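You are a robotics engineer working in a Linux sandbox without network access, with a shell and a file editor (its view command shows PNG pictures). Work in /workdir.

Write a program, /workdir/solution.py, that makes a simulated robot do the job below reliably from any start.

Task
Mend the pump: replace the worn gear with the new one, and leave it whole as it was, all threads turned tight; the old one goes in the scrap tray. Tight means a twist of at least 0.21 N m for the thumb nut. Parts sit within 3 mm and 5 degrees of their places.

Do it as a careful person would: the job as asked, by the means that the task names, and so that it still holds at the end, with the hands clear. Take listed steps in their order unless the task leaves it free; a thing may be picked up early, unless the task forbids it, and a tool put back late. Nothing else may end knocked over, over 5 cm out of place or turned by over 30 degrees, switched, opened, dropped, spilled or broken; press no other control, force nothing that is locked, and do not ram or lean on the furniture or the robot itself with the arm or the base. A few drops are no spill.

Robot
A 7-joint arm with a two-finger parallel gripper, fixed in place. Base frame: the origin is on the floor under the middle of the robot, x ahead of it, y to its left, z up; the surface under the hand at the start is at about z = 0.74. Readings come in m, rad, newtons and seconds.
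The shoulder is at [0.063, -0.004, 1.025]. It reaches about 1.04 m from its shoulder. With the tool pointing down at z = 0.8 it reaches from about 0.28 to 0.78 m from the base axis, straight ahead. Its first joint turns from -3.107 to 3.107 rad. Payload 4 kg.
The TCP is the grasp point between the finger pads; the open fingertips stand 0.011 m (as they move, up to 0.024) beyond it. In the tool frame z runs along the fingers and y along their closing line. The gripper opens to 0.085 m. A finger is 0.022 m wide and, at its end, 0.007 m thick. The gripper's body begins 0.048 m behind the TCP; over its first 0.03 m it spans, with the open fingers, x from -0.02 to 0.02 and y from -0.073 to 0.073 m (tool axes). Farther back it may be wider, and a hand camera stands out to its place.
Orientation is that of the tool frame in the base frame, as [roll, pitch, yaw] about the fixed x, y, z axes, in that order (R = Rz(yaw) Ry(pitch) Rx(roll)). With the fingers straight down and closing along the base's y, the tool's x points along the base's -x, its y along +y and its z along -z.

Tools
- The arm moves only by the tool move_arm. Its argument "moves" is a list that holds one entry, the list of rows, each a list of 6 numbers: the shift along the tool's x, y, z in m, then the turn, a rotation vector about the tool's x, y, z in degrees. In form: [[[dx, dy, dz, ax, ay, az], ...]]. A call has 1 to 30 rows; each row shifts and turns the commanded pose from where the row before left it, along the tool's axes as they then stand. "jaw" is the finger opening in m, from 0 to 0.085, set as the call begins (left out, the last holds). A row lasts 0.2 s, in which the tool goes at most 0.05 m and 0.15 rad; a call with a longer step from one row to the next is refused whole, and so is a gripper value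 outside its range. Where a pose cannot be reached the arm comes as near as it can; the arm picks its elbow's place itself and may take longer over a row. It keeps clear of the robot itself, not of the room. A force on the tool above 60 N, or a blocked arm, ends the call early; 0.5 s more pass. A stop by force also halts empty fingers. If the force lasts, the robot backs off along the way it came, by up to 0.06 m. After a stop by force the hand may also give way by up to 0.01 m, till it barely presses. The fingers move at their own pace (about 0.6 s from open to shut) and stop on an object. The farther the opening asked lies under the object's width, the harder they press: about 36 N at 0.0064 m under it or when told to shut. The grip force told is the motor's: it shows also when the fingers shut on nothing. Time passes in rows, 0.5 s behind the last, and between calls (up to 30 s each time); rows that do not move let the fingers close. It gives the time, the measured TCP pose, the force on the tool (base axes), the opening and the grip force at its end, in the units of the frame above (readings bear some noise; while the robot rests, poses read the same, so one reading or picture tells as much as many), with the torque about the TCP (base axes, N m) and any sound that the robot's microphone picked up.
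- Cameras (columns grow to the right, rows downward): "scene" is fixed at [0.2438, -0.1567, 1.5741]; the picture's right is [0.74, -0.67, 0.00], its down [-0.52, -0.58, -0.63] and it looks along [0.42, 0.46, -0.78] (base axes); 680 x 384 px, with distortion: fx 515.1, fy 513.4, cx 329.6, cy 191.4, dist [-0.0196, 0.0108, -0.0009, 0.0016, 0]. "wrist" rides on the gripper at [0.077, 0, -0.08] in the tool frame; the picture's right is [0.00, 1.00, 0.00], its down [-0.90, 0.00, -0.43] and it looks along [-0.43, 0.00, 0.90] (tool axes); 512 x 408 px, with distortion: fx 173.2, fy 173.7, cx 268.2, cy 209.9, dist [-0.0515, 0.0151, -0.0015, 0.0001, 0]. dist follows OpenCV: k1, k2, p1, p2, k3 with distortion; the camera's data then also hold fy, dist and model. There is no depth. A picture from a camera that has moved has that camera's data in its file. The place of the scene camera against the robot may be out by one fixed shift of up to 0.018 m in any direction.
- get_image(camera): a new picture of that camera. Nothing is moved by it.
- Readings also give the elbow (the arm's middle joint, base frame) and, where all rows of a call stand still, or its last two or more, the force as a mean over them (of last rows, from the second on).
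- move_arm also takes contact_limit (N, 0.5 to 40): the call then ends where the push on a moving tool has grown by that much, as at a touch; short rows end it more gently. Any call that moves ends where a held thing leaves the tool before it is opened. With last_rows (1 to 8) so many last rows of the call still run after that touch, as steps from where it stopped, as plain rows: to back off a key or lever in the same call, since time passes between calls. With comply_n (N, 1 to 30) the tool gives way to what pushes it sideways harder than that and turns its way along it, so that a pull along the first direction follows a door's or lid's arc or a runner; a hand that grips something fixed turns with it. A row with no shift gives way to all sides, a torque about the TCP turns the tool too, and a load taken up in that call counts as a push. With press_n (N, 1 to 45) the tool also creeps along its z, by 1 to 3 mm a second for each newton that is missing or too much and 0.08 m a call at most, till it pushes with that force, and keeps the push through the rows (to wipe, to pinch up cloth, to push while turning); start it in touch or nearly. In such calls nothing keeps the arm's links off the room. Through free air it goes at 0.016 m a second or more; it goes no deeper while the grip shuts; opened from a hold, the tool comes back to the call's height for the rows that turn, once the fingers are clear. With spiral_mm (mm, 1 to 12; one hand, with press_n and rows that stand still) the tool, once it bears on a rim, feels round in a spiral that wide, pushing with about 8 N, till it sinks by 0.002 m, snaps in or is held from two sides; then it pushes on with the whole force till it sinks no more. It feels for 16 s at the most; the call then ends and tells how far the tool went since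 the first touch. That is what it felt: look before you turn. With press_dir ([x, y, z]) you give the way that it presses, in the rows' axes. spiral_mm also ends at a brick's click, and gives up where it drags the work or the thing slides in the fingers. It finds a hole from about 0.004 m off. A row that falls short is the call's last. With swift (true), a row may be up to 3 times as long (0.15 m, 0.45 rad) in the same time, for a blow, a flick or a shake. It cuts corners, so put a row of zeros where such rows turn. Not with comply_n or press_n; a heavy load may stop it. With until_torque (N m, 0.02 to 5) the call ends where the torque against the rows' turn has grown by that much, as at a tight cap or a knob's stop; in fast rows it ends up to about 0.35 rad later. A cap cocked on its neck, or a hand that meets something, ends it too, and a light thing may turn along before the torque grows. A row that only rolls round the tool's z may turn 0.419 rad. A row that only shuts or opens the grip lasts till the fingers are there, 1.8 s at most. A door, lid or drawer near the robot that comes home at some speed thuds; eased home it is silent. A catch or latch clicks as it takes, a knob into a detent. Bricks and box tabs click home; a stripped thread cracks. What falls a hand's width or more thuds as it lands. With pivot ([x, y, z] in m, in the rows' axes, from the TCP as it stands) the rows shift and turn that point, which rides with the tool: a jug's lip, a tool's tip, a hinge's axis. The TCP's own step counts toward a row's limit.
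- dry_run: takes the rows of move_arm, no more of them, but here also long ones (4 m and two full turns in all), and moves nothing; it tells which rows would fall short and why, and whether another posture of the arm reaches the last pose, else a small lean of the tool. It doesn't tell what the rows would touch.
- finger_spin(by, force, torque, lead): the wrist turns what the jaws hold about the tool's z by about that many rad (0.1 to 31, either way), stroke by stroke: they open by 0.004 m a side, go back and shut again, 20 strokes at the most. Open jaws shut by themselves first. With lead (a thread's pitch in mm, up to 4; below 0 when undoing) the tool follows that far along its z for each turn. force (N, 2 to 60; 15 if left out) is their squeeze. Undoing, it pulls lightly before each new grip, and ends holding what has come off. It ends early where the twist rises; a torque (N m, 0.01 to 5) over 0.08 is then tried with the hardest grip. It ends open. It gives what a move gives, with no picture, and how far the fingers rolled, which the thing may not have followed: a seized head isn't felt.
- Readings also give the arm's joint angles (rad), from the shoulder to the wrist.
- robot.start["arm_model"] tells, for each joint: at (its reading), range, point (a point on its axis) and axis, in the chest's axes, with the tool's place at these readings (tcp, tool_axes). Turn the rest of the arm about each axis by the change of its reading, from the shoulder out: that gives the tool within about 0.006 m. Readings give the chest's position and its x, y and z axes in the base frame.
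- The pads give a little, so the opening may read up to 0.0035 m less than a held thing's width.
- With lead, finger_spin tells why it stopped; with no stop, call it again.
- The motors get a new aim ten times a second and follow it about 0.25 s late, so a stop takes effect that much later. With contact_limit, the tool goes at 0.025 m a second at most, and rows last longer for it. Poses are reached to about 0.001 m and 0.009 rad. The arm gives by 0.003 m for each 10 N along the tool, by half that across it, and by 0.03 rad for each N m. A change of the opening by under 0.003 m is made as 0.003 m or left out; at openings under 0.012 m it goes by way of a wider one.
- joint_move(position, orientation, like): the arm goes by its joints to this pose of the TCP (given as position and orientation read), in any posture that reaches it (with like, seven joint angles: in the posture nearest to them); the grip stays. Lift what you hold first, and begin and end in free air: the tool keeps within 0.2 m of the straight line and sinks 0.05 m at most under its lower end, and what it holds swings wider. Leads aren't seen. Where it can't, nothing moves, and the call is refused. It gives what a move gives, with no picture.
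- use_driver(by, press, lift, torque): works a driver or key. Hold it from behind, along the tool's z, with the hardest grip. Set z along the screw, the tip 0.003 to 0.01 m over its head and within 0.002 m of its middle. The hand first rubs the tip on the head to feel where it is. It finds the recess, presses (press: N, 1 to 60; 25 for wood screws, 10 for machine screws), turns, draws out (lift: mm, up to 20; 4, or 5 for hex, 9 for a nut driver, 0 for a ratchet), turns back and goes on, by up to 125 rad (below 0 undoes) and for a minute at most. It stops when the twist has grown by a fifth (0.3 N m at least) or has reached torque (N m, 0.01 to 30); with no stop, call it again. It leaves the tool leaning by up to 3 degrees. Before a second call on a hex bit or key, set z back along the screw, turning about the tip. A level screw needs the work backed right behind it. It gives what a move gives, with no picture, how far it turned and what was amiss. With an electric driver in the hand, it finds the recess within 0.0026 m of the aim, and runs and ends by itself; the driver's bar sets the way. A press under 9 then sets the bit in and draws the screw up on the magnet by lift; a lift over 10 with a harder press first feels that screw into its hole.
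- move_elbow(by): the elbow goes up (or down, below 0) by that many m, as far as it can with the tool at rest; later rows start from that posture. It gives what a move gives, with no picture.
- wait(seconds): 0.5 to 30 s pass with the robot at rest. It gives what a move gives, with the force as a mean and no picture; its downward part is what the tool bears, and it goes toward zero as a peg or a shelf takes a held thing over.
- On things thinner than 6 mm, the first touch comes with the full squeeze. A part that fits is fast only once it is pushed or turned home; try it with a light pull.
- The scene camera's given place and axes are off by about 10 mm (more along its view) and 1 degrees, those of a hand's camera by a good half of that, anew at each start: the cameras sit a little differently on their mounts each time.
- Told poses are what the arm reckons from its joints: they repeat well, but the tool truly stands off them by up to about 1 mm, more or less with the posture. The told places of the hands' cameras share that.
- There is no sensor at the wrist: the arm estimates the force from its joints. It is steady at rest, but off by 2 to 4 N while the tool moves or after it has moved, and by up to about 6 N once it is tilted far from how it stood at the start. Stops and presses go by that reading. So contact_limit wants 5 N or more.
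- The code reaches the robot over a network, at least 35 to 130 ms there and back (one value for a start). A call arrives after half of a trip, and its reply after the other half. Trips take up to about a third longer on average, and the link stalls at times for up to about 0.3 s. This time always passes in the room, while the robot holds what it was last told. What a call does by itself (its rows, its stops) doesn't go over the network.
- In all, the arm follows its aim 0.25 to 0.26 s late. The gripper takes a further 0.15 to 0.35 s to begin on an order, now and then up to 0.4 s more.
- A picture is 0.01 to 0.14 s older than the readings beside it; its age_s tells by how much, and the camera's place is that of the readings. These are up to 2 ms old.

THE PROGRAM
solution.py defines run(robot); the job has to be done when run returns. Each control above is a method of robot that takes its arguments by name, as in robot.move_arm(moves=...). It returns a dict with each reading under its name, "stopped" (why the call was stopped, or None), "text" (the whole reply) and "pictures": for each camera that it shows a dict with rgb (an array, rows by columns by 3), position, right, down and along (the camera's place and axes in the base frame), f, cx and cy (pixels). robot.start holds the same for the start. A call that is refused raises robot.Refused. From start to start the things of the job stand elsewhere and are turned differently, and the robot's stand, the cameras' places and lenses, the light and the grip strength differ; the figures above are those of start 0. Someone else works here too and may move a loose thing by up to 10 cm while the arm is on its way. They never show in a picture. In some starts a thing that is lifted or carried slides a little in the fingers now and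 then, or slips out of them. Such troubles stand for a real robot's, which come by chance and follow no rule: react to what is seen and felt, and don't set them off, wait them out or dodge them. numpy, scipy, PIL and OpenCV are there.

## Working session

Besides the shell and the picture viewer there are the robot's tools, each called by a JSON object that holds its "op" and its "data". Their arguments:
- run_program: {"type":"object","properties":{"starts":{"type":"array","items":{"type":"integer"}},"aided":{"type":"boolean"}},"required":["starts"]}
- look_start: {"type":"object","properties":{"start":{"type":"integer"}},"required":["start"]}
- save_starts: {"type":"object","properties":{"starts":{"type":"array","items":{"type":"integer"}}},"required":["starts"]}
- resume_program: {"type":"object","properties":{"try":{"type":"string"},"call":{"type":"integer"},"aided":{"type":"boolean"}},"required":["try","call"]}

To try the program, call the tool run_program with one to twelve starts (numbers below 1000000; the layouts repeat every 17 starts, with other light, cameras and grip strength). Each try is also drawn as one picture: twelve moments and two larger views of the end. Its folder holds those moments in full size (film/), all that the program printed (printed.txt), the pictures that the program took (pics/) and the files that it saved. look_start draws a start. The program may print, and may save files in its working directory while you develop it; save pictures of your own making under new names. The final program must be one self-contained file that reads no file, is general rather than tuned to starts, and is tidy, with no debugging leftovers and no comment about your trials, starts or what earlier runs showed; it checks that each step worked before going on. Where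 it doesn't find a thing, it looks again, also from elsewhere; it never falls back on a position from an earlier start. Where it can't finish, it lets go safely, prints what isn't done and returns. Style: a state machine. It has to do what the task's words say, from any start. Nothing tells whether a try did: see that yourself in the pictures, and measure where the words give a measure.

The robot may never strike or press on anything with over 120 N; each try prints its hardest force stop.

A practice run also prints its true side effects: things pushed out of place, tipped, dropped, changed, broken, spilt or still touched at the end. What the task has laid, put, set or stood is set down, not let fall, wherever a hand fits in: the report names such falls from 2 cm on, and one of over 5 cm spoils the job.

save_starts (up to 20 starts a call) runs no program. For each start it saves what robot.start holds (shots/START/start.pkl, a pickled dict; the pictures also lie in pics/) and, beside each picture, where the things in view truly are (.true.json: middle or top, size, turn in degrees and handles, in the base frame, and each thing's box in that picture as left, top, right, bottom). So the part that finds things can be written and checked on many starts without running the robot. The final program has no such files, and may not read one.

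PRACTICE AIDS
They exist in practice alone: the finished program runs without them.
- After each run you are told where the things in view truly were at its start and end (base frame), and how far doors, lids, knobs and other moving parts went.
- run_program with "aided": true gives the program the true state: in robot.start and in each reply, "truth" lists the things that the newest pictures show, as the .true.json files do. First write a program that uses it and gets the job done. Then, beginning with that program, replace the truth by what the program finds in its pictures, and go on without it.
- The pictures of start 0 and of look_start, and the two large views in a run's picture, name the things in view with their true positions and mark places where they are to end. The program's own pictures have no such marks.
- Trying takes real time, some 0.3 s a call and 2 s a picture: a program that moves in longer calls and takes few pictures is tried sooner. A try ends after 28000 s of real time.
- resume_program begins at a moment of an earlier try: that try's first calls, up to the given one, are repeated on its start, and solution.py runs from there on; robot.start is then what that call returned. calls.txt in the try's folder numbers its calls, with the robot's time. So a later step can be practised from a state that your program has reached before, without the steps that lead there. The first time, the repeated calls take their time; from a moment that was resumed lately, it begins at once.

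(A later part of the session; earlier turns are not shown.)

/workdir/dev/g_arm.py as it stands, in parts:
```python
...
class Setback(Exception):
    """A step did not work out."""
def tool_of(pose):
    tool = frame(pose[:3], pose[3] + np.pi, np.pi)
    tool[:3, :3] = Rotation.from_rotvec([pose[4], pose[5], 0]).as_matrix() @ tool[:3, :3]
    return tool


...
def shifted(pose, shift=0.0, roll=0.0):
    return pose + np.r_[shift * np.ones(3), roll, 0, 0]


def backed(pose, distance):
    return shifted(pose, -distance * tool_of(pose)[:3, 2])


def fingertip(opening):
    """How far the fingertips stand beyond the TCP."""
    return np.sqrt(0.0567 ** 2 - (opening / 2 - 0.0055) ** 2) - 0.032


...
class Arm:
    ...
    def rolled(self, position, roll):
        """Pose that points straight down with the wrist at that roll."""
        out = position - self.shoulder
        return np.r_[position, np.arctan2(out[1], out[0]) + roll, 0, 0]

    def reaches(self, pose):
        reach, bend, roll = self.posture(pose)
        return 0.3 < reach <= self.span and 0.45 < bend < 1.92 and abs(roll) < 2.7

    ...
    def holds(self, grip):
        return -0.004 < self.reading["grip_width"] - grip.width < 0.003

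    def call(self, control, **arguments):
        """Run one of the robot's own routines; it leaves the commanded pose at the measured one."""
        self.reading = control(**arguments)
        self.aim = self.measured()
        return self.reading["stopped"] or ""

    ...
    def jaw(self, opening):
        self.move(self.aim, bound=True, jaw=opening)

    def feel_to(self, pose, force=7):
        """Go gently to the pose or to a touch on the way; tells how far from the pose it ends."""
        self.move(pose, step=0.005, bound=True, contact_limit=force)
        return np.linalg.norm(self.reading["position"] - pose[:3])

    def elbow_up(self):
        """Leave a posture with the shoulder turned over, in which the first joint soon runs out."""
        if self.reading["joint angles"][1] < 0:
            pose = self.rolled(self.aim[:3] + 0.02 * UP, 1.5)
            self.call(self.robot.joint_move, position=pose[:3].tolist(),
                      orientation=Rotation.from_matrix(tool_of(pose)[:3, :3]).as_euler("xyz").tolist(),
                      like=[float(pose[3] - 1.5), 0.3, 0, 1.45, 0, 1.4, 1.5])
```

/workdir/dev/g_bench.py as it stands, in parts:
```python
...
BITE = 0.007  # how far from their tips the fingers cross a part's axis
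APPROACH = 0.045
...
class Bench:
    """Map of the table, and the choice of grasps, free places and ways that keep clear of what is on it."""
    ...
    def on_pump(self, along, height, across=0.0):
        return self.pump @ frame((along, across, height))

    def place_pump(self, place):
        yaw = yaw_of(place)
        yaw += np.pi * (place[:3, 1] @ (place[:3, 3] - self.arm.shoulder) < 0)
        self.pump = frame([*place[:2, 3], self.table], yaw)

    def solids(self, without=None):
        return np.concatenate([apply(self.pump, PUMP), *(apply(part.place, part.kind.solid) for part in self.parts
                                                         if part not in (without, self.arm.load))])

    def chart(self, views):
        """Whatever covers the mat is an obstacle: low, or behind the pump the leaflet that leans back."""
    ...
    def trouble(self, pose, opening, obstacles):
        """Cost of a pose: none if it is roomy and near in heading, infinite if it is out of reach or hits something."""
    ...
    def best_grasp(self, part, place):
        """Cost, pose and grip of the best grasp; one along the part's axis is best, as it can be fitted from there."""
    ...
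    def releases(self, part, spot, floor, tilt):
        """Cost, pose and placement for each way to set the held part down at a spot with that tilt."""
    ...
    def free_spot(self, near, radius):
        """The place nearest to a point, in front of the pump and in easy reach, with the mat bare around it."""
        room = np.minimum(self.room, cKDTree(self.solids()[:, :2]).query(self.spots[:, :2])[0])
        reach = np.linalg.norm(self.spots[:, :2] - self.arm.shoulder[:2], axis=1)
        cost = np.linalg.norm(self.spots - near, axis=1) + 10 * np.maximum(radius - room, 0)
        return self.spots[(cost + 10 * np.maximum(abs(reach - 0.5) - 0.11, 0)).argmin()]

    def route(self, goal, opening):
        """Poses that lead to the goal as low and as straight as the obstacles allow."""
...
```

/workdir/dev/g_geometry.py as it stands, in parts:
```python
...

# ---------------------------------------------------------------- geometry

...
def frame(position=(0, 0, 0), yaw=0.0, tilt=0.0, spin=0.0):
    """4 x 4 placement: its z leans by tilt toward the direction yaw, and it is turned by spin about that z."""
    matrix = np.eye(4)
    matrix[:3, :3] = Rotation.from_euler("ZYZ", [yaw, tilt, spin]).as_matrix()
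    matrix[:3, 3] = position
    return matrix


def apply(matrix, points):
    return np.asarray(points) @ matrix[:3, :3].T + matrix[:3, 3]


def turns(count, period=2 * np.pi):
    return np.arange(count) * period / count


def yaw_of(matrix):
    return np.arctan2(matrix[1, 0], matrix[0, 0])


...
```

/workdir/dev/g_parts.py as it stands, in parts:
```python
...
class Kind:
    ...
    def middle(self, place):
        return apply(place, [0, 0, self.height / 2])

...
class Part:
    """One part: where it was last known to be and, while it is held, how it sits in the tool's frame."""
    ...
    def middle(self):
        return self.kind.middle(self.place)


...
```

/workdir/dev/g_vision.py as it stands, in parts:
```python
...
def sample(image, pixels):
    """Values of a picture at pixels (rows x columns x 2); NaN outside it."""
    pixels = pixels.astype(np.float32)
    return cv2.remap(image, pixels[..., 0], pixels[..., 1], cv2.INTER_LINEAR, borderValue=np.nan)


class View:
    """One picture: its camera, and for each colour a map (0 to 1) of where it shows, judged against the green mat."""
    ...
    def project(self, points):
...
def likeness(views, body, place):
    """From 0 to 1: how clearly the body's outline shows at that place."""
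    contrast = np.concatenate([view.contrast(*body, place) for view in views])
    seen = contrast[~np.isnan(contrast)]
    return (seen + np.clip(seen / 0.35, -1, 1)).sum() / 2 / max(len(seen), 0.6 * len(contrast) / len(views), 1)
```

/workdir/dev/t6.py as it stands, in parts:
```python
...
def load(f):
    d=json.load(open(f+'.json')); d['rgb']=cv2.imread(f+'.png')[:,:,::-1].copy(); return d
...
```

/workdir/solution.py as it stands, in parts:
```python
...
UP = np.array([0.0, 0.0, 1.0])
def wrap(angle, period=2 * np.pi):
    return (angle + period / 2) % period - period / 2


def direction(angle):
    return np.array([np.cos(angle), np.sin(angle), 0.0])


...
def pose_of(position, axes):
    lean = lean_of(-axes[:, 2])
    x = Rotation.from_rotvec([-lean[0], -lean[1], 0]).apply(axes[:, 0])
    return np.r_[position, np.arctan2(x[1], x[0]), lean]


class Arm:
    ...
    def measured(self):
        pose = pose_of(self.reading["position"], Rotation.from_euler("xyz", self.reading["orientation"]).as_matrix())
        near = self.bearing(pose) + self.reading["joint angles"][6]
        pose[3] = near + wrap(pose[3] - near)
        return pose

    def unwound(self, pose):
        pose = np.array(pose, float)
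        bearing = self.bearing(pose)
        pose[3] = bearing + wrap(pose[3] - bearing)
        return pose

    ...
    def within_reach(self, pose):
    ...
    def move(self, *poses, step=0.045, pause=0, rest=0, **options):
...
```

```bash
cd /workdir/dev; cat > g_skills.py <<'EOF'
from g_bench import *
# ---------------------------------------------------------------- skills

SURE = 0.52  # likeness from which a part counts as seen
OPEN = 0.085


class Worker:
    """Looking, picking, setting down and fitting."""

    def __init__(self, robot):
        self.robot = robot
        self.arm = Arm(robot)
        self.bench = Bench(self.arm)
        self.mount = np.zeros(6)  # how the hand camera sits off its told place: shift and turn

    def look(self):
        return View(self.robot.get_image(camera="wrist")["pictures"]["wrist"], self.mount)

    def travel(self, goal, opening=None):
        """Go through free air; a held part stays in the fingers, else they take the given opening."""
        arm = self.arm
        options = {} if arm.load else {"jaw": opening or OPEN}
        stop = arm.move(*self.bench.route(goal, arm.load.grip.width if arm.load else options["jaw"]), **options)
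        if stop:
            raise Setback(f"the arm didn't get there ({stop})")

    def steady(self, pose):
        """Take up what is left of the way to a nearby pose."""
        for _ in range(2):
            miss = self.arm.measured() - pose
            if np.linalg.norm(miss[:3]) > 0.0006 or np.linalg.norm(miss[3:]) > 0.007:
                self.arm.move(pose)

    def look_down(self, point, heading, rise=0.15, aside=0.035):
        """View of a point from about straight above."""
        arm, obstacles = self.arm, self.bench.obstacles()
        poses = [arm.unwound(arm.within_reach(np.r_[apply(frame(point, h), [-0.05, side, 0])[:2], self.bench.table + rise, h, 0, 0]))
                 for h in heading + turns(12) for side in (-aside, aside)]
        self.travel(min(poses, key=lambda pose: self.bench.trouble(pose, OPEN, obstacles) + abs(wrap(pose[3] - heading)) / 4))
        return self.look()

    def touch(self, point):
        """Height of the surface at a point, felt with the shut fingers."""
        arm = self.arm
        pose = np.r_[point + fingertip(0) * UP, arm.aim[3], 0, 0]
        self.travel(shifted(pose, 0.025 * UP), 0.001)
        arm.feel_to(shifted(pose, -0.012 * UP), 6)
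        height = arm.height - fingertip(0)
        arm.move(shifted(pose, 0.03 * UP))
        return height

    def identify(self, part, views, centre, radius):
        """Take the best match for a part in the views that isn't some other thing; tells whether there was one."""
        others = cKDTree(np.concatenate([self.bench.fixed, self.bench.solids(part)])[:, :2])
        for score, place in search(views, part.kind, centre, radius, self.bench.table):
            if score > SURE and others.query(part.kind.middle(place)[:2])[0] > 0.006:
                if part.kind is COVER and place[:3, 0] @ part.place[:3, 0] < 0:
                    place = place @ frame(yaw=np.pi)
                part.place = place
                return True
        return False

    def locate(self, part, heading):
        """Find a part near its last known place, else anywhere in reach; gives the view that shows it."""
        bench = self.bench
        view = self.look_down(part.middle, heading)
        if self.identify(part, [view], part.middle, 0.13):
            return view
        stations = [bench.on_pump(u, 0, v)[:3, 3] for u in (-0.25, 0, 0.25) for v in (-0.22, 0)]
        for station in sorted(stations, key=lambda point: np.linalg.norm(point - part.middle)):
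            if self.identify(part, [self.look_down(station, yaw_of(bench.pump) + np.pi / 2, 0.24)], station, 0.28):
                view = self.look_down(part.middle, heading)
                if self.identify(part, [view], part.middle, 0.13):
                    return view
        raise Setback(f"the {part.kind.name} isn't to be seen")

    def approach(self, part):
        """Bring the open fingers before the best grasp on a part, and give its pose and grip."""
        _, pose, grip = self.bench.best_grasp(part, part.place)
        if pose is None:
            raise Setback(f"the hand doesn't fit in at the {part.kind.name}")
        hover = backed(pose, APPROACH)
        if np.abs(hover - self.arm.aim).max() > 0.02:
            self.travel(hover, grip.opening)
        self.steady(hover)
        return pose, grip

    def take(self, part, pose, grip, lift):
        """From the approach: close on a part and lift it."""
        arm = self.arm
        if arm.feel_to(pose, 8) > 0.003:
            raise Setback(f"the fingers met something on the way to the {part.kind.name}")
        arm.jaw(0)
        if not arm.holds(grip):
            raise Setback(f"the fingers missed the {part.kind.name}")
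        self.grasped(part, grip)
        if arm.feel_to(shifted(arm.aim, lift * UP), 15) > 0.005:
            raise Setback(f"the {part.kind.name} is stuck")

    def grasped(self, part, grip):
        """Note how a part sits in the hand; the pads centre it and turn it square to them."""
        hold = np.linalg.inv(tool_of(self.arm.measured())) @ part.place
        along = hold[:3, 0 if part.kind is COVER else 2]
        centre = apply(hold, (grip.tips + BITE) * UP)
        square = frame(centre * [1, 0, 1])
        square[:3, :3] = Rotation.from_rotvec(np.cross(along, along * [1, 0, 1])).as_matrix()
        part.hold, part.grip, self.arm.load = square @ frame(-centre) @ hold, grip, part

    def pick(self, part):
        """Take a part from the table, wherever it lies by now."""
        for _ in range(4):
            pose = self.bench.best_grasp(part, part.place)[1]
            view = self.locate(part, self.arm.aim[3] if pose is None else pose[3])
            self.approach(part)
            near = self.look()
            if self.identify(part, [view, near], part.middle, 0.02) and likeness([near], part.kind.body, part.place) > 0.4:
                return self.take(part, *self.approach(part), 0.03)
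        raise Setback(f"the {part.kind.name} isn't where it was seen")

    def check_hold(self):
        """See whether the held part has slid or turned between the pads."""
        part, view = self.arm.load, self.look()
        tool, pivot = tool_of(self.arm.measured()), frame((fingertip(part.grip.width) - BITE) * UP)

        def slid(x):
            return pivot @ frame((x[0], 0, x[1]), 0, x[2]) @ np.linalg.inv(pivot) @ part.hold @ frame(yaw=x[3])

        spread = [0.001, 0.001, 0.01, 1e-5 if part.kind is COVER else 0.1]
        hold = slid(fit([view], [part.kind.body], lambda x: tool @ slid(x), np.zeros(4), spread, (8, 5, 3, 2, 2)))
        before, after = (likeness([view], part.kind.body, tool @ h) for h in (part.hold, hold))
        if after > max(before + 0.1, SURE):
            part.hold = hold

    def release(self, place):
        """Open, note where the part now is, and back away from it."""
        arm = self.arm
        part, arm.load = arm.load, None
        part.place = place
        arm.jaw(part.grip.opening)
        arm.move(backed(arm.aim, APPROACH))

    def lower(self, pose, place):
        """From above a pose: set the held part down till it bears, and let go."""
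        short = self.arm.feel_to(shifted(pose, -0.006 * UP))
        if short > 0.018:
            raise Setback(f"the {self.arm.load.kind.name} met something on the way down")
        self.release(place)

    def park(self, near):
        """Set the held part on a free place: upright, or failing that so that the next grasp can stand it up."""
        bench, part = self.bench, self.arm.load
        spot = bench.free_spot(near, 0.1 if part.kind is COVER else 0.06)
        ways = list(bench.releases(part, spot, bench.table, 0))
        if part.kind is COVER:
            ways = [way for way in ways if way[2][:3, 0] @ part.place[:3, 0] > 0.7] or ways
        if not ways:
            ways = [(cost + bench.best_grasp(part, place)[0], pose, place)
                    for cost, pose, place in list(bench.releases(part, spot, bench.table, np.pi / 2))[::2]]
        if not ways:
            raise Setback(f"there is no way to set the {part.kind.name} down")
        _, pose, place = min(ways, key=lambda way: way[0])
        self.travel(shifted(pose, 0.025 * UP))
        self.lower(pose, place)

    def fit_pose(self, place):
        return self.arm.unwound(pose_of(place @ np.linalg.inv(self.arm.load.hold)))

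    def present(self, place):
        """Hold the part over its place on the pump, clear of the studs; gives the pose in which it is home."""
        over = (self.bench.table + STUD_TOP + 0.012 - place[2, 3]) * UP
        self.travel(shifted(self.fit_pose(place), over))
        if self.arm.load.kind is not NUT:
            self.check_hold()
        pose = self.fit_pose(place)
        self.steady(shifted(pose, over))
        return pose

    def push_home(self, pose, force):
        """Feel round for the hole and press on; tells how far the tool then stands over the pose."""
        self.arm.move(self.arm.aim, self.arm.aim, self.arm.aim, bound=True, press_n=force, spiral_mm=4)
        return self.arm.height - pose[2]
EOF
cat > g_job.py <<'EOF'
from g_skills import *
# ---------------------------------------------------------------- the job

STROKE = 5.0  # of the wrist, in rad
TWIST = 0.4  # N m, well over what counts as tight


class State(Enum):
    FIND_PUMP = auto()
    SURVEY = auto()
    UNSCREW_NUT = auto()
    PARK_NUT = auto()
    REMOVE_COVER = auto()
    PULL_WORN_GEAR = auto()
    SCRAP_WORN_GEAR = auto()
    READ_MESH = auto()
    FIT_NEW_GEAR = auto()
    FIT_COVER = auto()
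    START_NUT = auto()
    TIGHTEN_NUT = auto()
    CHECK = auto()
    DONE = auto()


class Repair(Worker):
    """The state machine: each state has a method of its name that does one step, checks it and gives the next state."""

    def __init__(self, robot):
        super().__init__(robot)
        self.cover = self.tray = self.new = self.worn = None
        self.nuts, self.seats = [], {}
        self.turn = 0  # which nut is worked on
        self.mesh = 0.0

    @property
    def nut(self):
        return self.nuts[self.turn]

    def find_pump(self):
        arm, bench = self.arm, self.bench
        arm.elbow_up()
        for bearing in (0.9, -0.9, 0):
            scene = View(self.robot.get_image(camera="scene")["pictures"]["scene"])
            for score, place in search([scene], COVER, arm.shoulder, 0.85, bench.table + COVER_SEAT)[:2]:
                if score > 0.4:
                    pose = arm.rolled(np.r_[place[:2, 3], bench.table + 0.22], 2.3)
                    arm.move(arm.within_reach(shifted(pose, -0.04 * direction(pose[3]))), jaw=OPEN)
                    found = search([self.look()], COVER, place[:3, 3], 0.15, bench.table + COVER_SEAT)
                    if found and found[0][0] > 0.4:
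                        bench.place_pump(found[0][1])
                        return State.SURVEY
            arm.move(arm.rolled(arm.shoulder + 0.4 * direction(bearing) + 0.05 * UP, 0))
        raise Setback("the pump isn't to be seen")

    def survey(self):
        """Look at the pump from all sides, which also calibrates the hand camera, and map the table."""
        arm, bench = self.arm, self.bench
        ahead = yaw_of(bench.pump) + np.pi / 2
        around = [(*(-0.03 * direction(np.pi / 2 + roll)[:2]), 0.145, roll) for roll in (2.3, 0.8, -0.8, -2.3)]
        over = [(u, v, 0.21, 0) for u, v in ((-0.2, -0.04), (-0.12, -0.2), (0.12, -0.2), (0.2, -0.04), (0, -0.04))]
        views = []
        for u, v, rise, roll in around[:2] + over + around[2:]:
            pose = np.r_[bench.on_pump(u, rise, v)[:3, 3], ahead + roll, 0, 0]
            arm.move(arm.unwound(arm.within_reach(pose)), jaw=OPEN)
            views.append(self.look())
        self.calibrate(views)
        bench.table = self.touch(bench.on_pump(0, NUT_SEAT)[:3, 3]) - NUT_SEAT
        self.calibrate(views)
        self.cover = Part(COVER, bench.on_pump(0, COVER_SEAT))
        self.nuts = [Part(NUT, bench.on_pump(side * STUD, NUT_SEAT)) for side in (-1, 1)]
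        self.seats = {part: part.place for part in (self.cover, *self.nuts)}
        self.tray, self.new = Part(TRAY, bench.pump), Part(NEW_GEAR, bench.pump)
        bench.parts = [self.cover, *self.nuts]
        for part in (self.tray, self.new):
            if not self.identify(part, views, bench.pump[:3, 3], 0.42):
                raise Setback(f"the {part.kind.name} isn't to be seen")
            bench.parts.append(part)
        bench.chart(views)
        return State.UNSCREW_NUT

    def calibrate(self, views):
        """Fit the pump's place and the camera's mount together."""
        bench = self.bench
        bodies = [([COVER.corners + COVER_SEAT * UP], "blue"), (PLATE, "thing"),
                  ([NUT.corners + [side * STUD, 0, NUT_SEAT] for side in (-1, 1)], "dark")]

        def place_of(x):
            self.mount[:] = x[3:]
            return frame([*x[:2], bench.table], x[2])

        start = np.r_[bench.pump[:2, 3], yaw_of(bench.pump), self.mount]
        spread = [0.02, 0.02, 0.1, *[0.01] * 6]
        bench.pump = place_of(fit(views, bodies, place_of, start, spread, (24, 18, 12, 8, 5, 3, 2, 2)))
        if likeness(views, bodies[0], bench.pump) < 0.4:
            self.mount[:] = 0
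            raise Setback("the pictures of the pump don't agree")

    def nut_pose(self, rise, roll):
        """Pose for the nut at hand when it is so far up its stud."""
        grip = NUT.grips[0]
        return self.arm.rolled(self.seats[self.nut][:3, 3] + (rise + grip.tips + fingertip(grip.width)) * UP, roll)

    def grip_nut(self):
        self.arm.jaw(0)
        if not self.arm.holds(NUT.grips[0]):
            raise Setback("the fingers missed the thumb nut")

    def reach_nut(self, pose):
        self.travel(shifted(pose, 0.03 * UP), NUT.grips[0].opening)
        self.steady(shifted(pose, 0.03 * UP))
        if self.arm.feel_to(pose, 8) > 0.003:
            raise Setback("the fingers met something on the way to the thumb nut")

    def stroke(self, angle, **options):
        """Turn the gripped nut along its thread; above 0 undoes."""
        pose = shifted(self.arm.aim, angle * PITCH / (2 * np.pi) * UP, angle)
        return self.arm.move(pose, bound=True, **options)

    def regrip(self, pose):
        """Open, roll back to a pose and grip the nut anew."""
        self.arm.jaw(NUT.grips[0].opening)
        self.arm.move(shifted(self.arm.aim, roll=pose[3] - self.arm.aim[3]))
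        self.steady(pose)
        self.grip_nut()

    def comes_off(self):
        """Whether the gripped nut follows a light pull."""
        before = self.arm.height
        self.arm.move(shifted(self.arm.aim, 0.005 * UP), bound=True)
        return self.arm.height - before > 0.0035

    def unscrew_nut(self):
        arm, nut = self.arm, self.nut
        self.reach_nut(self.nut_pose(nut.unscrewed * PITCH / (2 * np.pi), -STROKE / 2))
        self.grip_nut()
        for _ in range(14):
            stop = self.stroke(STROKE)
            if stop:
                raise Setback(f"the thumb nut doesn't turn ({stop})")
            nut.unscrewed += STROKE
            if self.comes_off():
                break
            self.regrip(self.nut_pose(nut.unscrewed * PITCH / (2 * np.pi), -STROKE / 2))
        else:
            raise Setback("the thumb nut doesn't come off")
        grip = NUT.grips[0]
        nut.hold, nut.grip, arm.load = frame((grip.tips + fingertip(grip.width)) * UP, 0, np.pi), grip, nut
        if arm.feel_to(shifted(arm.aim, 0.015 * UP), 10) > 0.005:
            arm.load = None
            raise Setback("the thumb nut still hangs on its thread")
        return State.PARK_NUT

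    def park_nut(self):
        if not self.arm.load:
            self.pick(self.nut)
        self.park(self.bench.on_pump((-0.13, 0.13)[self.turn], 0, -0.12)[:3, 3])
        self.turn = 1 - self.turn
        return State.UNSCREW_NUT if self.turn else State.REMOVE_COVER

    def remove_cover(self):
        self.take(self.cover, *self.approach(self.cover), 0.045)
        self.park(self.bench.on_pump(0, 0, -0.14)[:3, 3])
        return State.PULL_WORN_GEAR

    def teeth(self, view, along, colour):
        """What a view shows of a colour on the ring of teeth in one of the bores, and the angles along that ring."""
        angles = turns(120)
        ring = [[apply(self.bench.pump, [along, 0, GEAR_FACE] + radius * direction(a)) for a in angles]
                for radius in (0.0145, 0.0155, 0.0165)]
        return sample(view.maps[colour], view.project(np.array(ring))).mean(0), angles

    def pull_worn_gear(self):
        bench = self.bench
        view = self.look_down(bench.pump[:3, 3], self.arm.aim[3], 0.13, 0)
        rust = [self.teeth(view, side * BORE, "brown")[0].mean() for side in (-1, 1)]
        if not abs(rust[1] - rust[0]) > 0.08:
            raise Setback("it isn't clear which gear is worn")
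        self.worn = Part(WORN_GEAR, bench.on_pump(np.sign(rust[1] - rust[0]) * BORE, GEAR_SEAT))
        self.seats[self.new] = self.worn.place
        bench.parts.append(self.worn)
        grip = GEAR_GRIPS[0]
        poses = [self.fit_pose_for(self.worn.place @ frame(yaw=a), grip) for a in turns(2)]
        pose = min(poses, key=lambda pose: abs(pose[3] - self.arm.aim[3]))
        self.travel(backed(pose, APPROACH), grip.opening)
        self.steady(backed(pose, APPROACH))
        self.take(self.worn, pose, grip, 0.055)
        return State.SCRAP_WORN_GEAR

    def fit_pose_for(self, place, grip):
        return self.arm.unwound(pose_of(place @ frame((grip.tips + fingertip(grip.width)) * UP, 0, np.pi)))

    def scrap_worn_gear(self):
        bench, tray = self.bench, self.tray
        if not self.arm.load:
            self.pick(self.worn)
        for _ in range(4):
            ways = [(cost + 3 * tilt + 5 * abs(along), pose, place) for tilt in (0, 0.15, 0.3, np.pi / 2)
                    for along in (0, -0.025, 0.025) for cost, pose, place in
                    bench.releases(self.worn, apply(tray.place, [along, 0, 0]), bench.table + TRAY_FLOOR, tilt)]
            if not ways:
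                raise Setback("the hand doesn't fit in at the scrap tray")
            _, pose, place = min(ways, key=lambda way: way[0])
            self.travel(shifted(pose, 0.04 * UP))
            expected = tray.place
            if not self.identify(tray, [self.look()], tray.middle, 0.13):
                self.locate(tray, pose[3])
            elif np.abs(apply(tray.place, TRAY.corners).max(0) - apply(expected, TRAY.corners).max(0)).max() < 0.006:
                self.lower(pose, place)
                return State.READ_MESH
        raise Setback("the scrap tray isn't where it was seen")

    def read_mesh(self):
        """Find how the new gear must be turned to mesh with the gear that stays."""
        bench = self.bench
        along = (np.linalg.inv(bench.pump) @ self.seats[self.new])[0, 3]
        view = self.look_down(bench.on_pump(-along, 0)[:3, 3], yaw_of(bench.pump) + np.pi / 2, 0.13, 0)
        light, angles = self.teeth(view, -along, "light")
        self.mesh = TOOTH / 2 - np.angle(light @ np.exp(10j * angles)) / 10
        return State.FIT_NEW_GEAR

    def fetch(self, part):
        """Get a part into the hand along its axis, standing it up in the open first if it takes that."""
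        for _ in range(4):
            self.pick(part)
            if part.grip is part.kind.grips[0] and part.hold[2, 2] < -0.997:
                return
            self.park(self.bench.on_pump(0, 0, -0.15)[:3, 3])
        raise Setback(f"the {part.kind.name} doesn't stand up")

    def fit_new_gear(self):
        arm, bench, seat = self.arm, self.bench, self.seats[self.new]
        self.fetch(self.new)

        def awkwardness(place):
            pose = self.fit_pose(place)
            return 9 * (not arm.reaches(pose)) + abs(np.sin(pose[3] - yaw_of(seat))) + 0.02 * abs(pose[3] - arm.aim[3])

        place = min((seat @ frame(yaw=self.mesh + a) for a in turns(10)), key=awkwardness)
        pose = self.present(place)
        for wiggle in (0, 0.3, -0.6, 0.3):
            if wiggle:
                arm.move(shifted(arm.aim, roll=wiggle), bound=True, press_n=4)
            if arm.feel_to(shifted(arm.aim, (pose[2] - 0.004 - arm.aim[2]) * UP)) < 0.007 or self.push_home(pose, 8) < 0.004:
                break
        else:
            raise Setback("the new gear doesn't go in")
        self.release(place)
        if abs(self.touch(apply(seat, NEW_GEAR.height * UP)) - seat[2, 3] - NEW_GEAR.height) > 0.004:
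            raise Setback("the new gear isn't seated")
        return State.FIT_COVER

    def fit_cover(self):
        seat = self.seats[self.cover]
        self.fetch(self.cover)
        pose = self.present(seat)
        self.arm.feel_to(shifted(pose, -0.004 * UP))
        if not any(self.arm.height - pose[2] < 0.003 or self.push_home(pose, 10) < 0.007 for _ in range(3)):
            raise Setback("the cover doesn't go on")
        self.release(seat)
        if abs(self.touch(apply(seat, COVER.height * UP)) - seat[2, 3] - COVER.height) > 0.0025:
            raise Setback("the cover isn't seated")
        return State.START_NUT

    def start_nut(self):
        arm, nut = self.arm, self.nut
        self.fetch(nut)
        seat = self.seats[nut]
        heading = self.nut_pose(0, STROKE / 2)[3]
        pose = self.present(seat @ frame(yaw=heading - self.fit_pose(seat)[3]))
        arm.feel_to(pose, 6)
        self.push_home(pose, 6)
        arm.load, nut.place = None, seat
        self.stroke(-STROKE, press_n=5)
        self.regrip(shifted(self.nut_pose(0.0065, STROKE / 2)))
        self.stroke(-STROKE, press_n=5)
        if self.comes_off():
            arm.load = nut
            raise Setback("the thumb nut doesn't take the thread")
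        nut.unscrewed -= 2 * STROKE
        return State.TIGHTEN_NUT

    def tighten_nut(self):
        arm, nut = self.arm, self.nut
        while nut.unscrewed > STROKE + 2:
            self.regrip(self.nut_pose(nut.unscrewed * PITCH / (2 * np.pi), STROKE / 2))
            angle = min(STROKE, nut.unscrewed - STROKE - 1)
            nut.unscrewed -= angle
            if self.stroke(-angle, until_torque=0.3):
                break
        self.regrip(self.nut_pose(0.001, 0.5))
        for _ in range(6):
            stop = arm.call(self.robot.finger_spin, by=12, lead=PITCH * 1000, torque=TWIST, force=30)
            if "torque asked for" in stop and abs(arm.reading["fingers rolled"]) < 0.5:
                break
        else:
            raise Setback("the thumb nut doesn't get tight")
        arm.move(shifted(arm.aim, 0.035 * UP), jaw=NUT.grips[0].opening)
        seat = self.seats[nut]
        if abs(self.touch(apply(seat, NUT.height * UP)) - seat[2, 3] - NUT.height) > 0.002:
            raise Setback("the thumb nut is tight but not down on the cover")
        self.turn = 1 - self.turn
        return State.START_NUT if self.turn else State.CHECK

    def check(self):
        self.look_down(self.bench.on_pump(0, 0, -0.05)[:3, 3], self.arm.aim[3], 0.24)
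        return State.DONE

    def let_go(self):
        """After a setback: get clear, and set down what the hand holds."""
        arm = self.arm
        if not arm.load:
            arm.jaw(min(arm.reading["grip_width"] + 0.016, OPEN))
        arm.feel_to(arm.within_reach(shifted(arm.aim, max(self.bench.table + 0.16 - arm.aim[2], 0) * UP)), 15)
        if arm.load:
            self.park(self.bench.on_pump(0, 0, -0.15)[:3, 3])

    def run(self):
        state, setbacks = State.FIND_PUMP, Counter()
        while state is not State.DONE:
            try:
                state = getattr(self, state.name.lower())()
            except (Setback, self.robot.Refused) as setback:
                print(f"{state.name}: {setback}")
                setbacks[state] += 1
                self.let_go()
                if setbacks[state] > 2:
                    print("Not done:", ", ".join(s.name for s in State if state.value <= s.value < State.DONE.value))
                    return
        print("The pump is mended.")


def run(robot):
    Repair(robot).run()
EOF
cat > harness.py <<'EOF'


# ================= development harness
import time, pickle, traceback
np.set_printoptions(suppress=True, precision=4, linewidth=200)
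_LOG = open('log.txt', 'w')
def log(*a):
    print(*a, file=_LOG); _LOG.flush()
def _f(F):
    return f"{F[:3,3]} tilt {np.degrees(np.arccos(np.clip(F[2,2],-1,1))):.1f} yaw {np.degrees(yaw_of(F)):.1f}"
class Proxy:
    def __init__(s, r): s.r = r; s.start = r.start; s.Refused = r.Refused; s.n = 0; s.truth = None; s.t0 = time.time(); s.pics = []
    def __getattr__(s, name):
        def f(**k):
            r = getattr(s.r, name)(**k); s.n += 1
            if name == 'get_image':
                s.truth = r.get('truth'); s.pics.append((s.n, r['pictures'][k['camera']], s.truth))
                pickle.dump((s.pics[-1], JOB.mount.copy(), JOB.bench.table, JOB.bench.pump, JOB.arm.measured()), open(f'pic{s.n:03d}.pkl', 'wb'))
                log(f"  [{s.n}] image", *[f"\n        T {t['name']} {t['centre']} y{t['yaw']} t{t['tilt']}" for t in (s.truth or []) if 'centre' in t and t['name'] not in ('leaflet','pump gasket') and s.changed(t)])
            else:
                o = {a: b for a, b in k.items() if a not in ('moves','position','orientation','like')}
                log(f"  [{s.n}] {name[:4]}{len(k['moves'][0]) if 'moves' in k else ''} {o or ''} t={r['clock']} p={np.array(r['position'])} o={r['orientation']} q7={r['joint angles'][6]:.2f} q3={r['joint angles'][2]:.1f} F={r['force']} Mz={r['torque'][2]} w={r['grip_width']} {(r['stopped'] or '')[:90]}",
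                    *[l for l in r['text'].split('\n') if l.startswith(('the tool went','fingers rolled','out of reach','sound','heard')) or 'thud' in l or 'crack' in l or 'click' in l])
            return r
        return f
    seen = set()
    def changed(s, t):
        k = (t['name'], *t['centre'], t['yaw'], t['tilt']); new = k not in s.seen; s.seen.add(k); return new
def _wrap(cls, name, after=None):
    g = getattr(cls, name)
    def f(self, *a, **k):
        log(f"> {name}", *[x.kind.name for x in a if isinstance(x, Part)], f"(real {time.time()-JOB.robot.t0:.0f})")
        try: r = g(self, *a, **k)
        except Setback as e:
            if not getattr(e, 'told', 0): log('!! SETBACK', e); e.told = 1
            raise
        if after: log('<', name, after(self, r, *a))
        return r
    setattr(cls, name, f)
for _s in State:
    if hasattr(Repair, _s.name.lower()): _wrap(Repair, _s.name.lower())
_wrap(Repair, 'calibrate', lambda s, r, *a: f"mount {s.mount*1000} table {s.bench.table:.4f} pump {_f(s.bench.pump)}")
_wrap(Worker, 'touch', lambda s, r, p: f"{r:.4f} expected {p[2]:.4f}")
_wrap(Worker, 'check_hold', lambda s, r: _f(s.arm.load.hold))
_wrap(Worker, 'grasped', lambda s, r, *a: _f(s.arm.load.hold))
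_wrap(Worker, 'park'); _wrap(Worker, 'pick'); _wrap(Repair, 'let_go')
_search = search
def search(views, kind, *a, **k):
    r = _search(views, kind, *a, **k)
    log('  search', kind.name, len(views), ' | '.join(f"{s:.2f} {kind.middle(F)} t{np.degrees(np.arccos(min(1,F[2,2]))):.0f} y{np.degrees(yaw_of(F)):.1f}" for s, F in r[:3]))
    return r
_fit = fit
def fit(views, bodies, place_of, start, spread, reaches):
    x = _fit(views, bodies, place_of, start, spread, reaches)
    if len(start) == 4: log('  inhand', x * 1000, round(likeness(views, bodies[0], place_of(start)), 2), round(likeness(views, bodies[0], place_of(x)), 2))
    return x
def run(robot):
    global JOB
    JOB = Repair(Proxy(robot))
    try:
        MODE(JOB)
    except Exception:
        log(traceback.format_exc()); print(traceback.format_exc()[-600:])
    log('end real', time.time() - JOB.robot.t0)
def MODE(job): job.run()
EOF
cat > build.py <<'EOF'
import sys,re
out=[]
for f in ('geometry','vision','parts','arm','bench','skills','job'):
    s=open(f'/workdir/dev/g_{f}.py').read()
    s=re.sub(r'^from g_\w+ import \*\n','',s)
    out.append(s.strip('\n'))
s='\n\n\n'.join(out)+'\n'
if 'final' not in sys.argv:
    s+=open('/workdir/dev/harness.py').read()
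    for f in sys.argv[1:]: s+='\n'+open(f).read()
open('/workdir/solution.py','w').write(s)
compile(s,'solution.py','exec'); print(len(s.split('\n')),'lines')
EOF
cat > m_gear.py <<'EOF'
def MODE(job):
    job.find_pump(); job.survey()
    pickle.dump((job.bench.fixed, job.bench.solids(), job.bench.spots, job.bench.room), open('map.pkl','wb'))
    job.fetch(job.new)
    job.check_hold()
    job.park(job.bench.on_pump(0,0,-0.15)[:3,3])
    job.locate(job.new, job.arm.aim[3])
EOF
python3 build.py m_gear.py
```

```text
1188 lines
```

{"op": "run_program", "data": {"starts": [3,4,13,14], "aided": true}}

```text
start 3: the program ran to its end; ended at 34 s after 25 calls; force stops 0; side effects: none; picture: runs/018_start3/film.png
truly, at the start (base frame, m): new gear middle [0.621, -0.039, 0.764], turned -160.0 degrees; pump gasket middle [0.61, 0.2, 0.791], turned -90.0 degrees; pump cover middle [0.61, 0.2, 0.797], turned -90.0 degrees; thumb nut middle [0.61, 0.254, 0.817], turned -90.0 degrees; thumb nut middle [0.61, 0.146, 0.817], turned -90.0 degrees; scrap tray top [0.7, -0.04, 0.744], turned -90.0 degrees; scrap tray middle [0.7, -0.04, 0.752], turned -90.0 degrees
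truly, at the end (base frame, m): new gear middle [0.621, -0.039, 0.764], turned -160.0 degrees; pump gasket middle [0.61, 0.2, 0.791], turned -90.0 degrees; pump cover middle [0.61, 0.2, 0.797], turned -90.0 degrees; thumb nut middle [0.61, 0.254, 0.817], turned -90.0 degrees; thumb nut middle [0.61, 0.146, 0.817], turned -90.0 degrees; scrap tray top [0.7, -0.04, 0.744], turned -90.0 degrees; scrap tray middle [0.7, -0.04, 0.752], turned -90.0 degrees; leaflet middle [0.879, 0.302, 0.873], turned -87.0 degrees
y in enumerate(bodies)]
                                ~~~~~~~~~~^^^^^^^^^^^^^^^^^^^^^
  File "solution.py", line 154, in edges
    values = sample(self.maps[colour], pixels[:, None] + steps[:, None] * normals[:, None])
  File "solution.py", line 80, in sample
    return cv2.remap(image, pixels[..., 0], pixels[..., 1], cv2.INTER_LINEAR, borderValue=np.nan)
           ~~~~~~~~~^^^^^^^^^^^^^^^^^^^^^^^^^^^^^^^^^^^^^^^^^^^^^^^^^^^^^^^^^^^^^^^^^^^^^^^^^^^^^
cv2.error: OpenCV(4.12.0) /io/opencv/modules/imgproc/src/imgwarp.cpp:1703: error: (-215:Assertion failed) !_map1.empty() in function 'remap'

start 4: the program ran to its end; ended at 36 s after 25 calls; force stops 0; side effects: none; picture: runs/018_start4/film.png
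truly, at the start (base frame, m): new gear middle [0.735, 0.334, 0.765], turned -143.0 degrees; pump gasket middle [0.66, 0.3, 0.791], turned -90.0 degrees; pump cover middle [0.66, 0.3, 0.797], turned -90.0 degrees; thumb nut middle [0.66, 0.354, 0.817], turned -90.0 degrees; thumb nut middle [0.66, 0.246, 0.817], turned -90.0 degrees; scrap tray top [0.717, 0.09, 0.744], turned -83.0 degrees; scrap tray middle [0.717, 0.09, 0.752], turned -83.0 degrees
truly, at the end (base frame, m): new gear middle [0.735, 0.334, 0.765], turned -143.0 degrees; pump gasket middle [0.66, 0.3, 0.791], turned -90.0 degrees; pump cover middle [0.66, 0.3, 0.797], turned -90.0 degrees; thumb nut middle [0.66, 0.354, 0.817], turned -90.0 degrees; thumb nut middle [0.66, 0.246, 0.817], turned -90.0 degrees; scrap tray top [0.717, 0.09, 0.744], turned -83.0 degrees; scrap tray middle [0.717, 0.09, 0.752], turned -83.0 degrees; leaflet middle [0.924, 0.424, 0.873], turned -82.0 degrees
y in enumerate(bodies)]
                                ~~~~~~~~~~^^^^^^^^^^^^^^^^^^^^^
  File "solution.py", line 154, in edges
    values = sample(self.maps[colour], pixels[:, None] + steps[:, None] * normals[:, None])
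  File "solution.py", line 80, in sample
    return cv2.remap(image, pixels[..., 0], pixels[..., 1], cv2.INTER_LINEAR, borderValue=np.nan)
           ~~~~~~~~~^^^^^^^^^^^^^^^^^^^^^^^^^^^^^^^^^^^^^^^^^^^^^^^^^^^^^^^^^^^^^^^^^^^^^^^^^^^^^
cv2.error: OpenCV(4.12.0) /io/opencv/modules/imgproc/src/imgwarp.cpp:1703: error: (-215:Assertion failed) !_map1.empty() in function 'remap'

start 13: the program ran to its end; ended at 29 s after 24 calls; force stops 0; side effects: none; picture: runs/018_start13/film.png
truly, at the start (base frame, m): new gear middle [0.539, 0.098, 0.764], turned 141.0 degrees; pump gasket middle [0.61, 0.3, 0.791], turned -90.0 degrees; pump cover middle [0.61, 0.3, 0.797], turned -90.0 degrees; thumb nut middle [0.61, 0.354, 0.817], turned -90.0 degrees; thumb nut middle [0.61, 0.246, 0.817], turned -90.0 degrees; scrap tray top [0.654, 0.06, 0.744], turned 81.0 degrees; scrap tray middle [0.654, 0.06, 0.752], turned 81.0 degrees
truly, at the end (base frame, m): new gear middle [0.539, 0.098, 0.764], turned 141.0 degrees; pump gasket middle [0.61, 0.3, 0.791], turned -90.0 degrees; pump cover middle [0.61, 0.3, 0.797], turned -90.0 degrees; thumb nut middle [0.61, 0.354, 0.817], turned -90.0 degrees; thumb nut middle [0.61, 0.246, 0.817], turned -90.0 degrees; scrap tray top [0.654, 0.06, 0.744], turned 81.0 degrees; leaflet middle [0.816, 0.394, 0.873], turned -83.0 degrees; scrap tray middle [0.654, 0.06, 0.752], turned 81.0 degrees
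y in enumerate(bodies)]
                                ~~~~~~~~~~^^^^^^^^^^^^^^^^^^^^^
  File "solution.py", line 154, in edges
    values = sample(self.maps[colour], pixels[:, None] + steps[:, None] * normals[:, None])
  File "solution.py", line 80, in sample
    return cv2.remap(image, pixels[..., 0], pixels[..., 1], cv2.INTER_LINEAR, borderValue=np.nan)
           ~~~~~~~~~^^^^^^^^^^^^^^^^^^^^^^^^^^^^^^^^^^^^^^^^^^^^^^^^^^^^^^^^^^^^^^^^^^^^^^^^^^^^^
cv2.error: OpenCV(4.12.0) /io/opencv/modules/imgproc/src/imgwarp.cpp:1703: error: (-215:Assertion failed) !_map1.empty() in function 'remap'

start 14: the program ran to its end; ended at 33 s after 18 calls; force stops 0; side effects: none; picture: runs/018_start14/film.png
truly, at the start (base frame, m): new gear middle [0.691, 0.08, 0.758], turned -59.0 degrees; pump gasket middle [0.66, 0.25, 0.791], turned -90.0 degrees; pump cover middle [0.66, 0.25, 0.797], turned -90.0 degrees; thumb nut middle [0.66, 0.304, 0.817], turned -90.0 degrees; thumb nut middle [0.66, 0.196, 0.817], turned -90.0 degrees; scrap tray top [0.751, 0.01, 0.744], turned -91.0 degrees
truly, at the end (base frame, m): new gear middle [0.691, 0.08, 0.758], turned -59.0 degrees; pump gasket middle [0.66, 0.25, 0.791], turned -90.0 degrees; pump cover middle [0.66, 0.25, 0.797], turned -90.0 degrees; thumb nut middle [0.66, 0.304, 0.817], turned -90.0 degrees; thumb nut middle [0.66, 0.196, 0.817], turned -90.0 degrees; scrap tray top [0.751, 0.01, 0.744], turned -91.0 degrees; scrap tray middle [0.751, 0.01, 0.752], turned -91.0 degrees
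Traceback (most recent call last):
  File "solution.py", line 1175, in run
    MODE(JOB)
    ~~~~^^^^^
  File "solution.py", line 1182, in MODE
    job.find_pump(); job.survey()
    ~~~~~~~~~~~~~^^
  File "solution.py", line 1147, in f
    try: r = g(self, *a, **k)
             ~^^^^^^^^^^^^^^^
  File "solution.py", line 834, in find_pump
    raise Setback("the pump isn't to be seen")
<run_path>.Setback: the pump isn't to be seen
```

```bash
cd /workdir/runs; cut -c1-220 018_start14/log.txt | grep -v "   T " | head -16; cut -c1-220 018_start4/log.txt | grep -v "   T " | head -40; ls 018_start14 018_start14/pics | head -40; wc -l ../dev/g_*.py
```

```text
> find_pump (real 0)
  [1] image 
  search cover 1 0.85 [0.7091 0.2199 0.797 ] t0 y91.8 | 0.85 [0.7091 0.2205 0.797 ] t0 y91.8 | 0.41 [0.7079 0.2536 0.797 ] t0 y92.0
  [2] move8 {'jaw': 0.085} t=3.9 p=[0.744  0.1998 0.9605] o=[3.058, 0.075, 2.625] q7=2.18 q3=-0.9 F=[-0.8, 0.5, -1.2] Mz=-0.15 w=0.0853 
  [3] image 
  search cover 1 0.36 [0.6686 0.2497 0.797 ] t0 y89.5
  [4] move1 {'jaw': 0.085} t=5.5 p=[0.7434 0.2007 0.9592] o=[3.06, 0.075, 2.625] q7=2.18 q3=-0.9 F=[-0.5, 0.9, 0.3] Mz=-0.06 w=0.0853 
  [5] image
  search cover 1 0.37 [0.6685 0.2411 0.797 ] t0 y90.2
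  [6] move14  t=9.1 p=[0.3086 0.314  1.0752] o=[3.133, 0.003, 0.901] q7=-0.16 q3=-0.6 F=[0.6, -0.2, 1.7] Mz=0.07 w=0.0853 
  [7] image
  search cover 1 0.85 [0.7091 0.2202 0.797 ] t0 y91.9 | 0.85 [0.7091 0.2205 0.797 ] t0 y91.9 | 0.42 [0.7079 0.2534 0.797 ] t0 y92.0
  [8] move14 {'jaw': 0.085} t=13.5 p=[0.744  0.2013 0.9578] o=[3.067, 0.068, 2.622] q7=2.20 q3=-0.8 F=[-1.4, 0.3, 0.4] Mz=-0.11 w=0.0853 
  [9] image
  search cover 1 0.37 [0.6685 0.2411 0.797 ] t0 y90.2
  [10] move1 {'jaw': 0.085} t=14.3 p=[0.7439 0.2014 0.9593] o=[3.06, 0.075, 2.628] q7=2.20 q3=-0.8 F=[-0.8, -1.4, 1.0] Mz=-0.23 w=0.0853 
> find_pump (real 0)
  [1] image 
  search cover 1 0.76 [0.6474 0.2998 0.797 ] t0 y89.9
  [2] move30 {'jaw': 0.085} t=7.5 p=[0.6132 0.1693 0.9867] o=[3.129, -0.019, 0.988] q7=0.55 q3=-0.4 F=[0.6, 0.9, 0.2] Mz=0.1 w=0.0851 
  [3] move13 {'jaw': 0.085} t=10.9 p=[0.6838 0.285  0.9599] o=[3.121, 0.018, 2.772] q7=2.22 q3=-0.6 F=[-0.2, 0.0, 0.1] Mz=-0.08 w=0.0851 
  [4] image
  search cover 1 0.68 [0.6595 0.3003 0.797 ] t0 y90.2
> survey (real 12)
  [5] move4 {'jaw': 0.085} t=12.6 p=[0.6799 0.2778 0.8855] o=[3.141, 0.0, 2.298] q7=1.70 q3=-0.6 F=[0.6, 1.5, 1.2] Mz=-0.01 w=0.0851 
  [6] image
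  [7] move11 {'jaw': 0.085} t=15.6 p=[0.639  0.2793 0.8852] o=[3.14, -0.002, 0.806] q7=0.23 q3=-0.3 F=[1.6, 0.1, -0.2] Mz=-0.08 w=0.0851 
  [8] image
  [9] move8 {'jaw': 0.085} t=17.9 p=[0.6193 0.4999 0.9498] o=[-2.997, -0.166, -0.012] q7=-0.76 q3=-0.1 F=[1.0, 1.2, -0.7] Mz=0.11 w=0.0851 
  [10] image
  [11] move4 {'jaw': 0.085} t=19.6 p=[0.4586 0.4196 0.9499] o=[-3.14, 0.0, 0.011] q7=-0.89 q3=-0.2 F=[1.7, 1.2, 0.2] Mz=0.03 w=0.0851 
  [12] image
  [13] move6 {'jaw': 0.085} t=21.7 p=[0.459  0.1794 0.9502] o=[-3.138, -0.002, 0.003] q7=-0.49 q3=-0.2 F=[0.8, 1.5, -0.1] Mz=-0.09 w=0.0851 
  [14] image
  [15] move4 {'jaw': 0.085} t=23.2 p=[0.6203 0.0992 0.9491] o=[-3.138, 0.003, 0.004] q7=-0.23 q3=-0.1 F=[0.9, 1.2, -0.6] Mz=0.09 w=0.0851 
  [16] image
  [17] move5 {'jaw': 0.085} t=25.1 p=[0.6202 0.3009 0.9501] o=[3.138, 0.0, 0.002] q7=-0.54 q3=-0.1 F=[0.7, 2.0, 0.8] Mz=-0.05 w=0.0851 
  [18] image
  [19] move6 {'jaw': 0.085} t=27.1 p=[0.6381 0.3215 0.8847] o=[3.14, 0.003, -0.805] q7=-1.30 q3=0.0 F=[0.8, 0.5, 0.4] Mz=0.1 w=0.0851 
  [20] image
  [21] move11 {'jaw': 0.085} t=30.0 p=[0.6798 0.3231 0.8848] o=[-3.138, -0.002, -2.3] q7=-2.72 q3=0.3 F=[1.3, 1.1, 0.6] Mz=-0.03 w=0.0851 
  [22] image
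> calibrate (real 45)
< calibrate mount [-0.2394 -1.8192  1.8129 -9.3595  0.8855 10.9289] table 0.7400 pump [0.66   0.3002 0.74  ] tilt 0.0 yaw -89.9
> touch (real 45)
  [23] move3 {'jaw': 0.001} t=33.0 p=[0.6596 0.3001 0.8573] o=[-3.138, 0.0, -2.297] q7=-2.66 q3=0.3 F=[1.1, 2.2, 0.0] Mz=0.04 w=0.0 
  [24] move8 {'contact_limit': 6} t=35.2 p=[0.6601 0.3006 0.8317] o=[3.137, 0.0, -2.297] q7=-2.65 q3=0.3 F=[1.5, 0.7, 1.8] Mz=-0.02 w=0.0 stopped in row 8: the force on the tool changed by as much as was asked; the comma
  [25] move1  t=36.0 p=[0.6595 0.2989 0.861 ] o=[-3.138, -0.002, -2.297] q7=-2.66 q3=0.3 F=[1.5, 0.6, -0.5] Mz=0.01 w=0.0 
< touch 0.8073 expected 0.8080
> calibrate (real 53)
< calibrate mount [-0.2389 -2.1666  2.4136 -9.6766  0.8244 11.14  ] table 0.7393 pump [0.66   0.3002 0.7393] tilt 0.0 yaw -90.0
  search scrap tray 9 0.83 [0.7172 0.0894 0.7518] t0 y96.6
Traceback (most recent call last):
  File "solution.py", line 1175, in run
    MODE(JOB)
    ~~~~^^^^^
018_start14:
calls.txt
film
film.png
log.txt
pic001.pkl
pic003.pkl
pic005.pkl
pic007.pkl
pic009.pkl
pic011.pkl
pic013.pkl
pic015.pkl
pic017.pkl
pics
printed.txt
solution.py

018_start14/pics:
000_scene.json
000_scene.png
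000_wrist.json
000_wrist.png
001_scene.json
001_scene.png
003_wrist.json
003_wrist.png
006_wrist.json
006_wrist.png
008_scene.json
008_scene.png
010_wrist.json
010_wrist.png
013_wrist.json
013_wrist.png
016_scene.json
016_scene.png
019_wrist.json
019_wrist.png
021_wrist.json
  159 ../dev/g_arm.py
  121 ../dev/g_bench.py
   67 ../dev/g_geometry.py
  333 ../dev/g_job.py
  113 ../dev/g_parts.py
  182 ../dev/g_skills.py
  133 ../dev/g_vision.py
 1108 total
```

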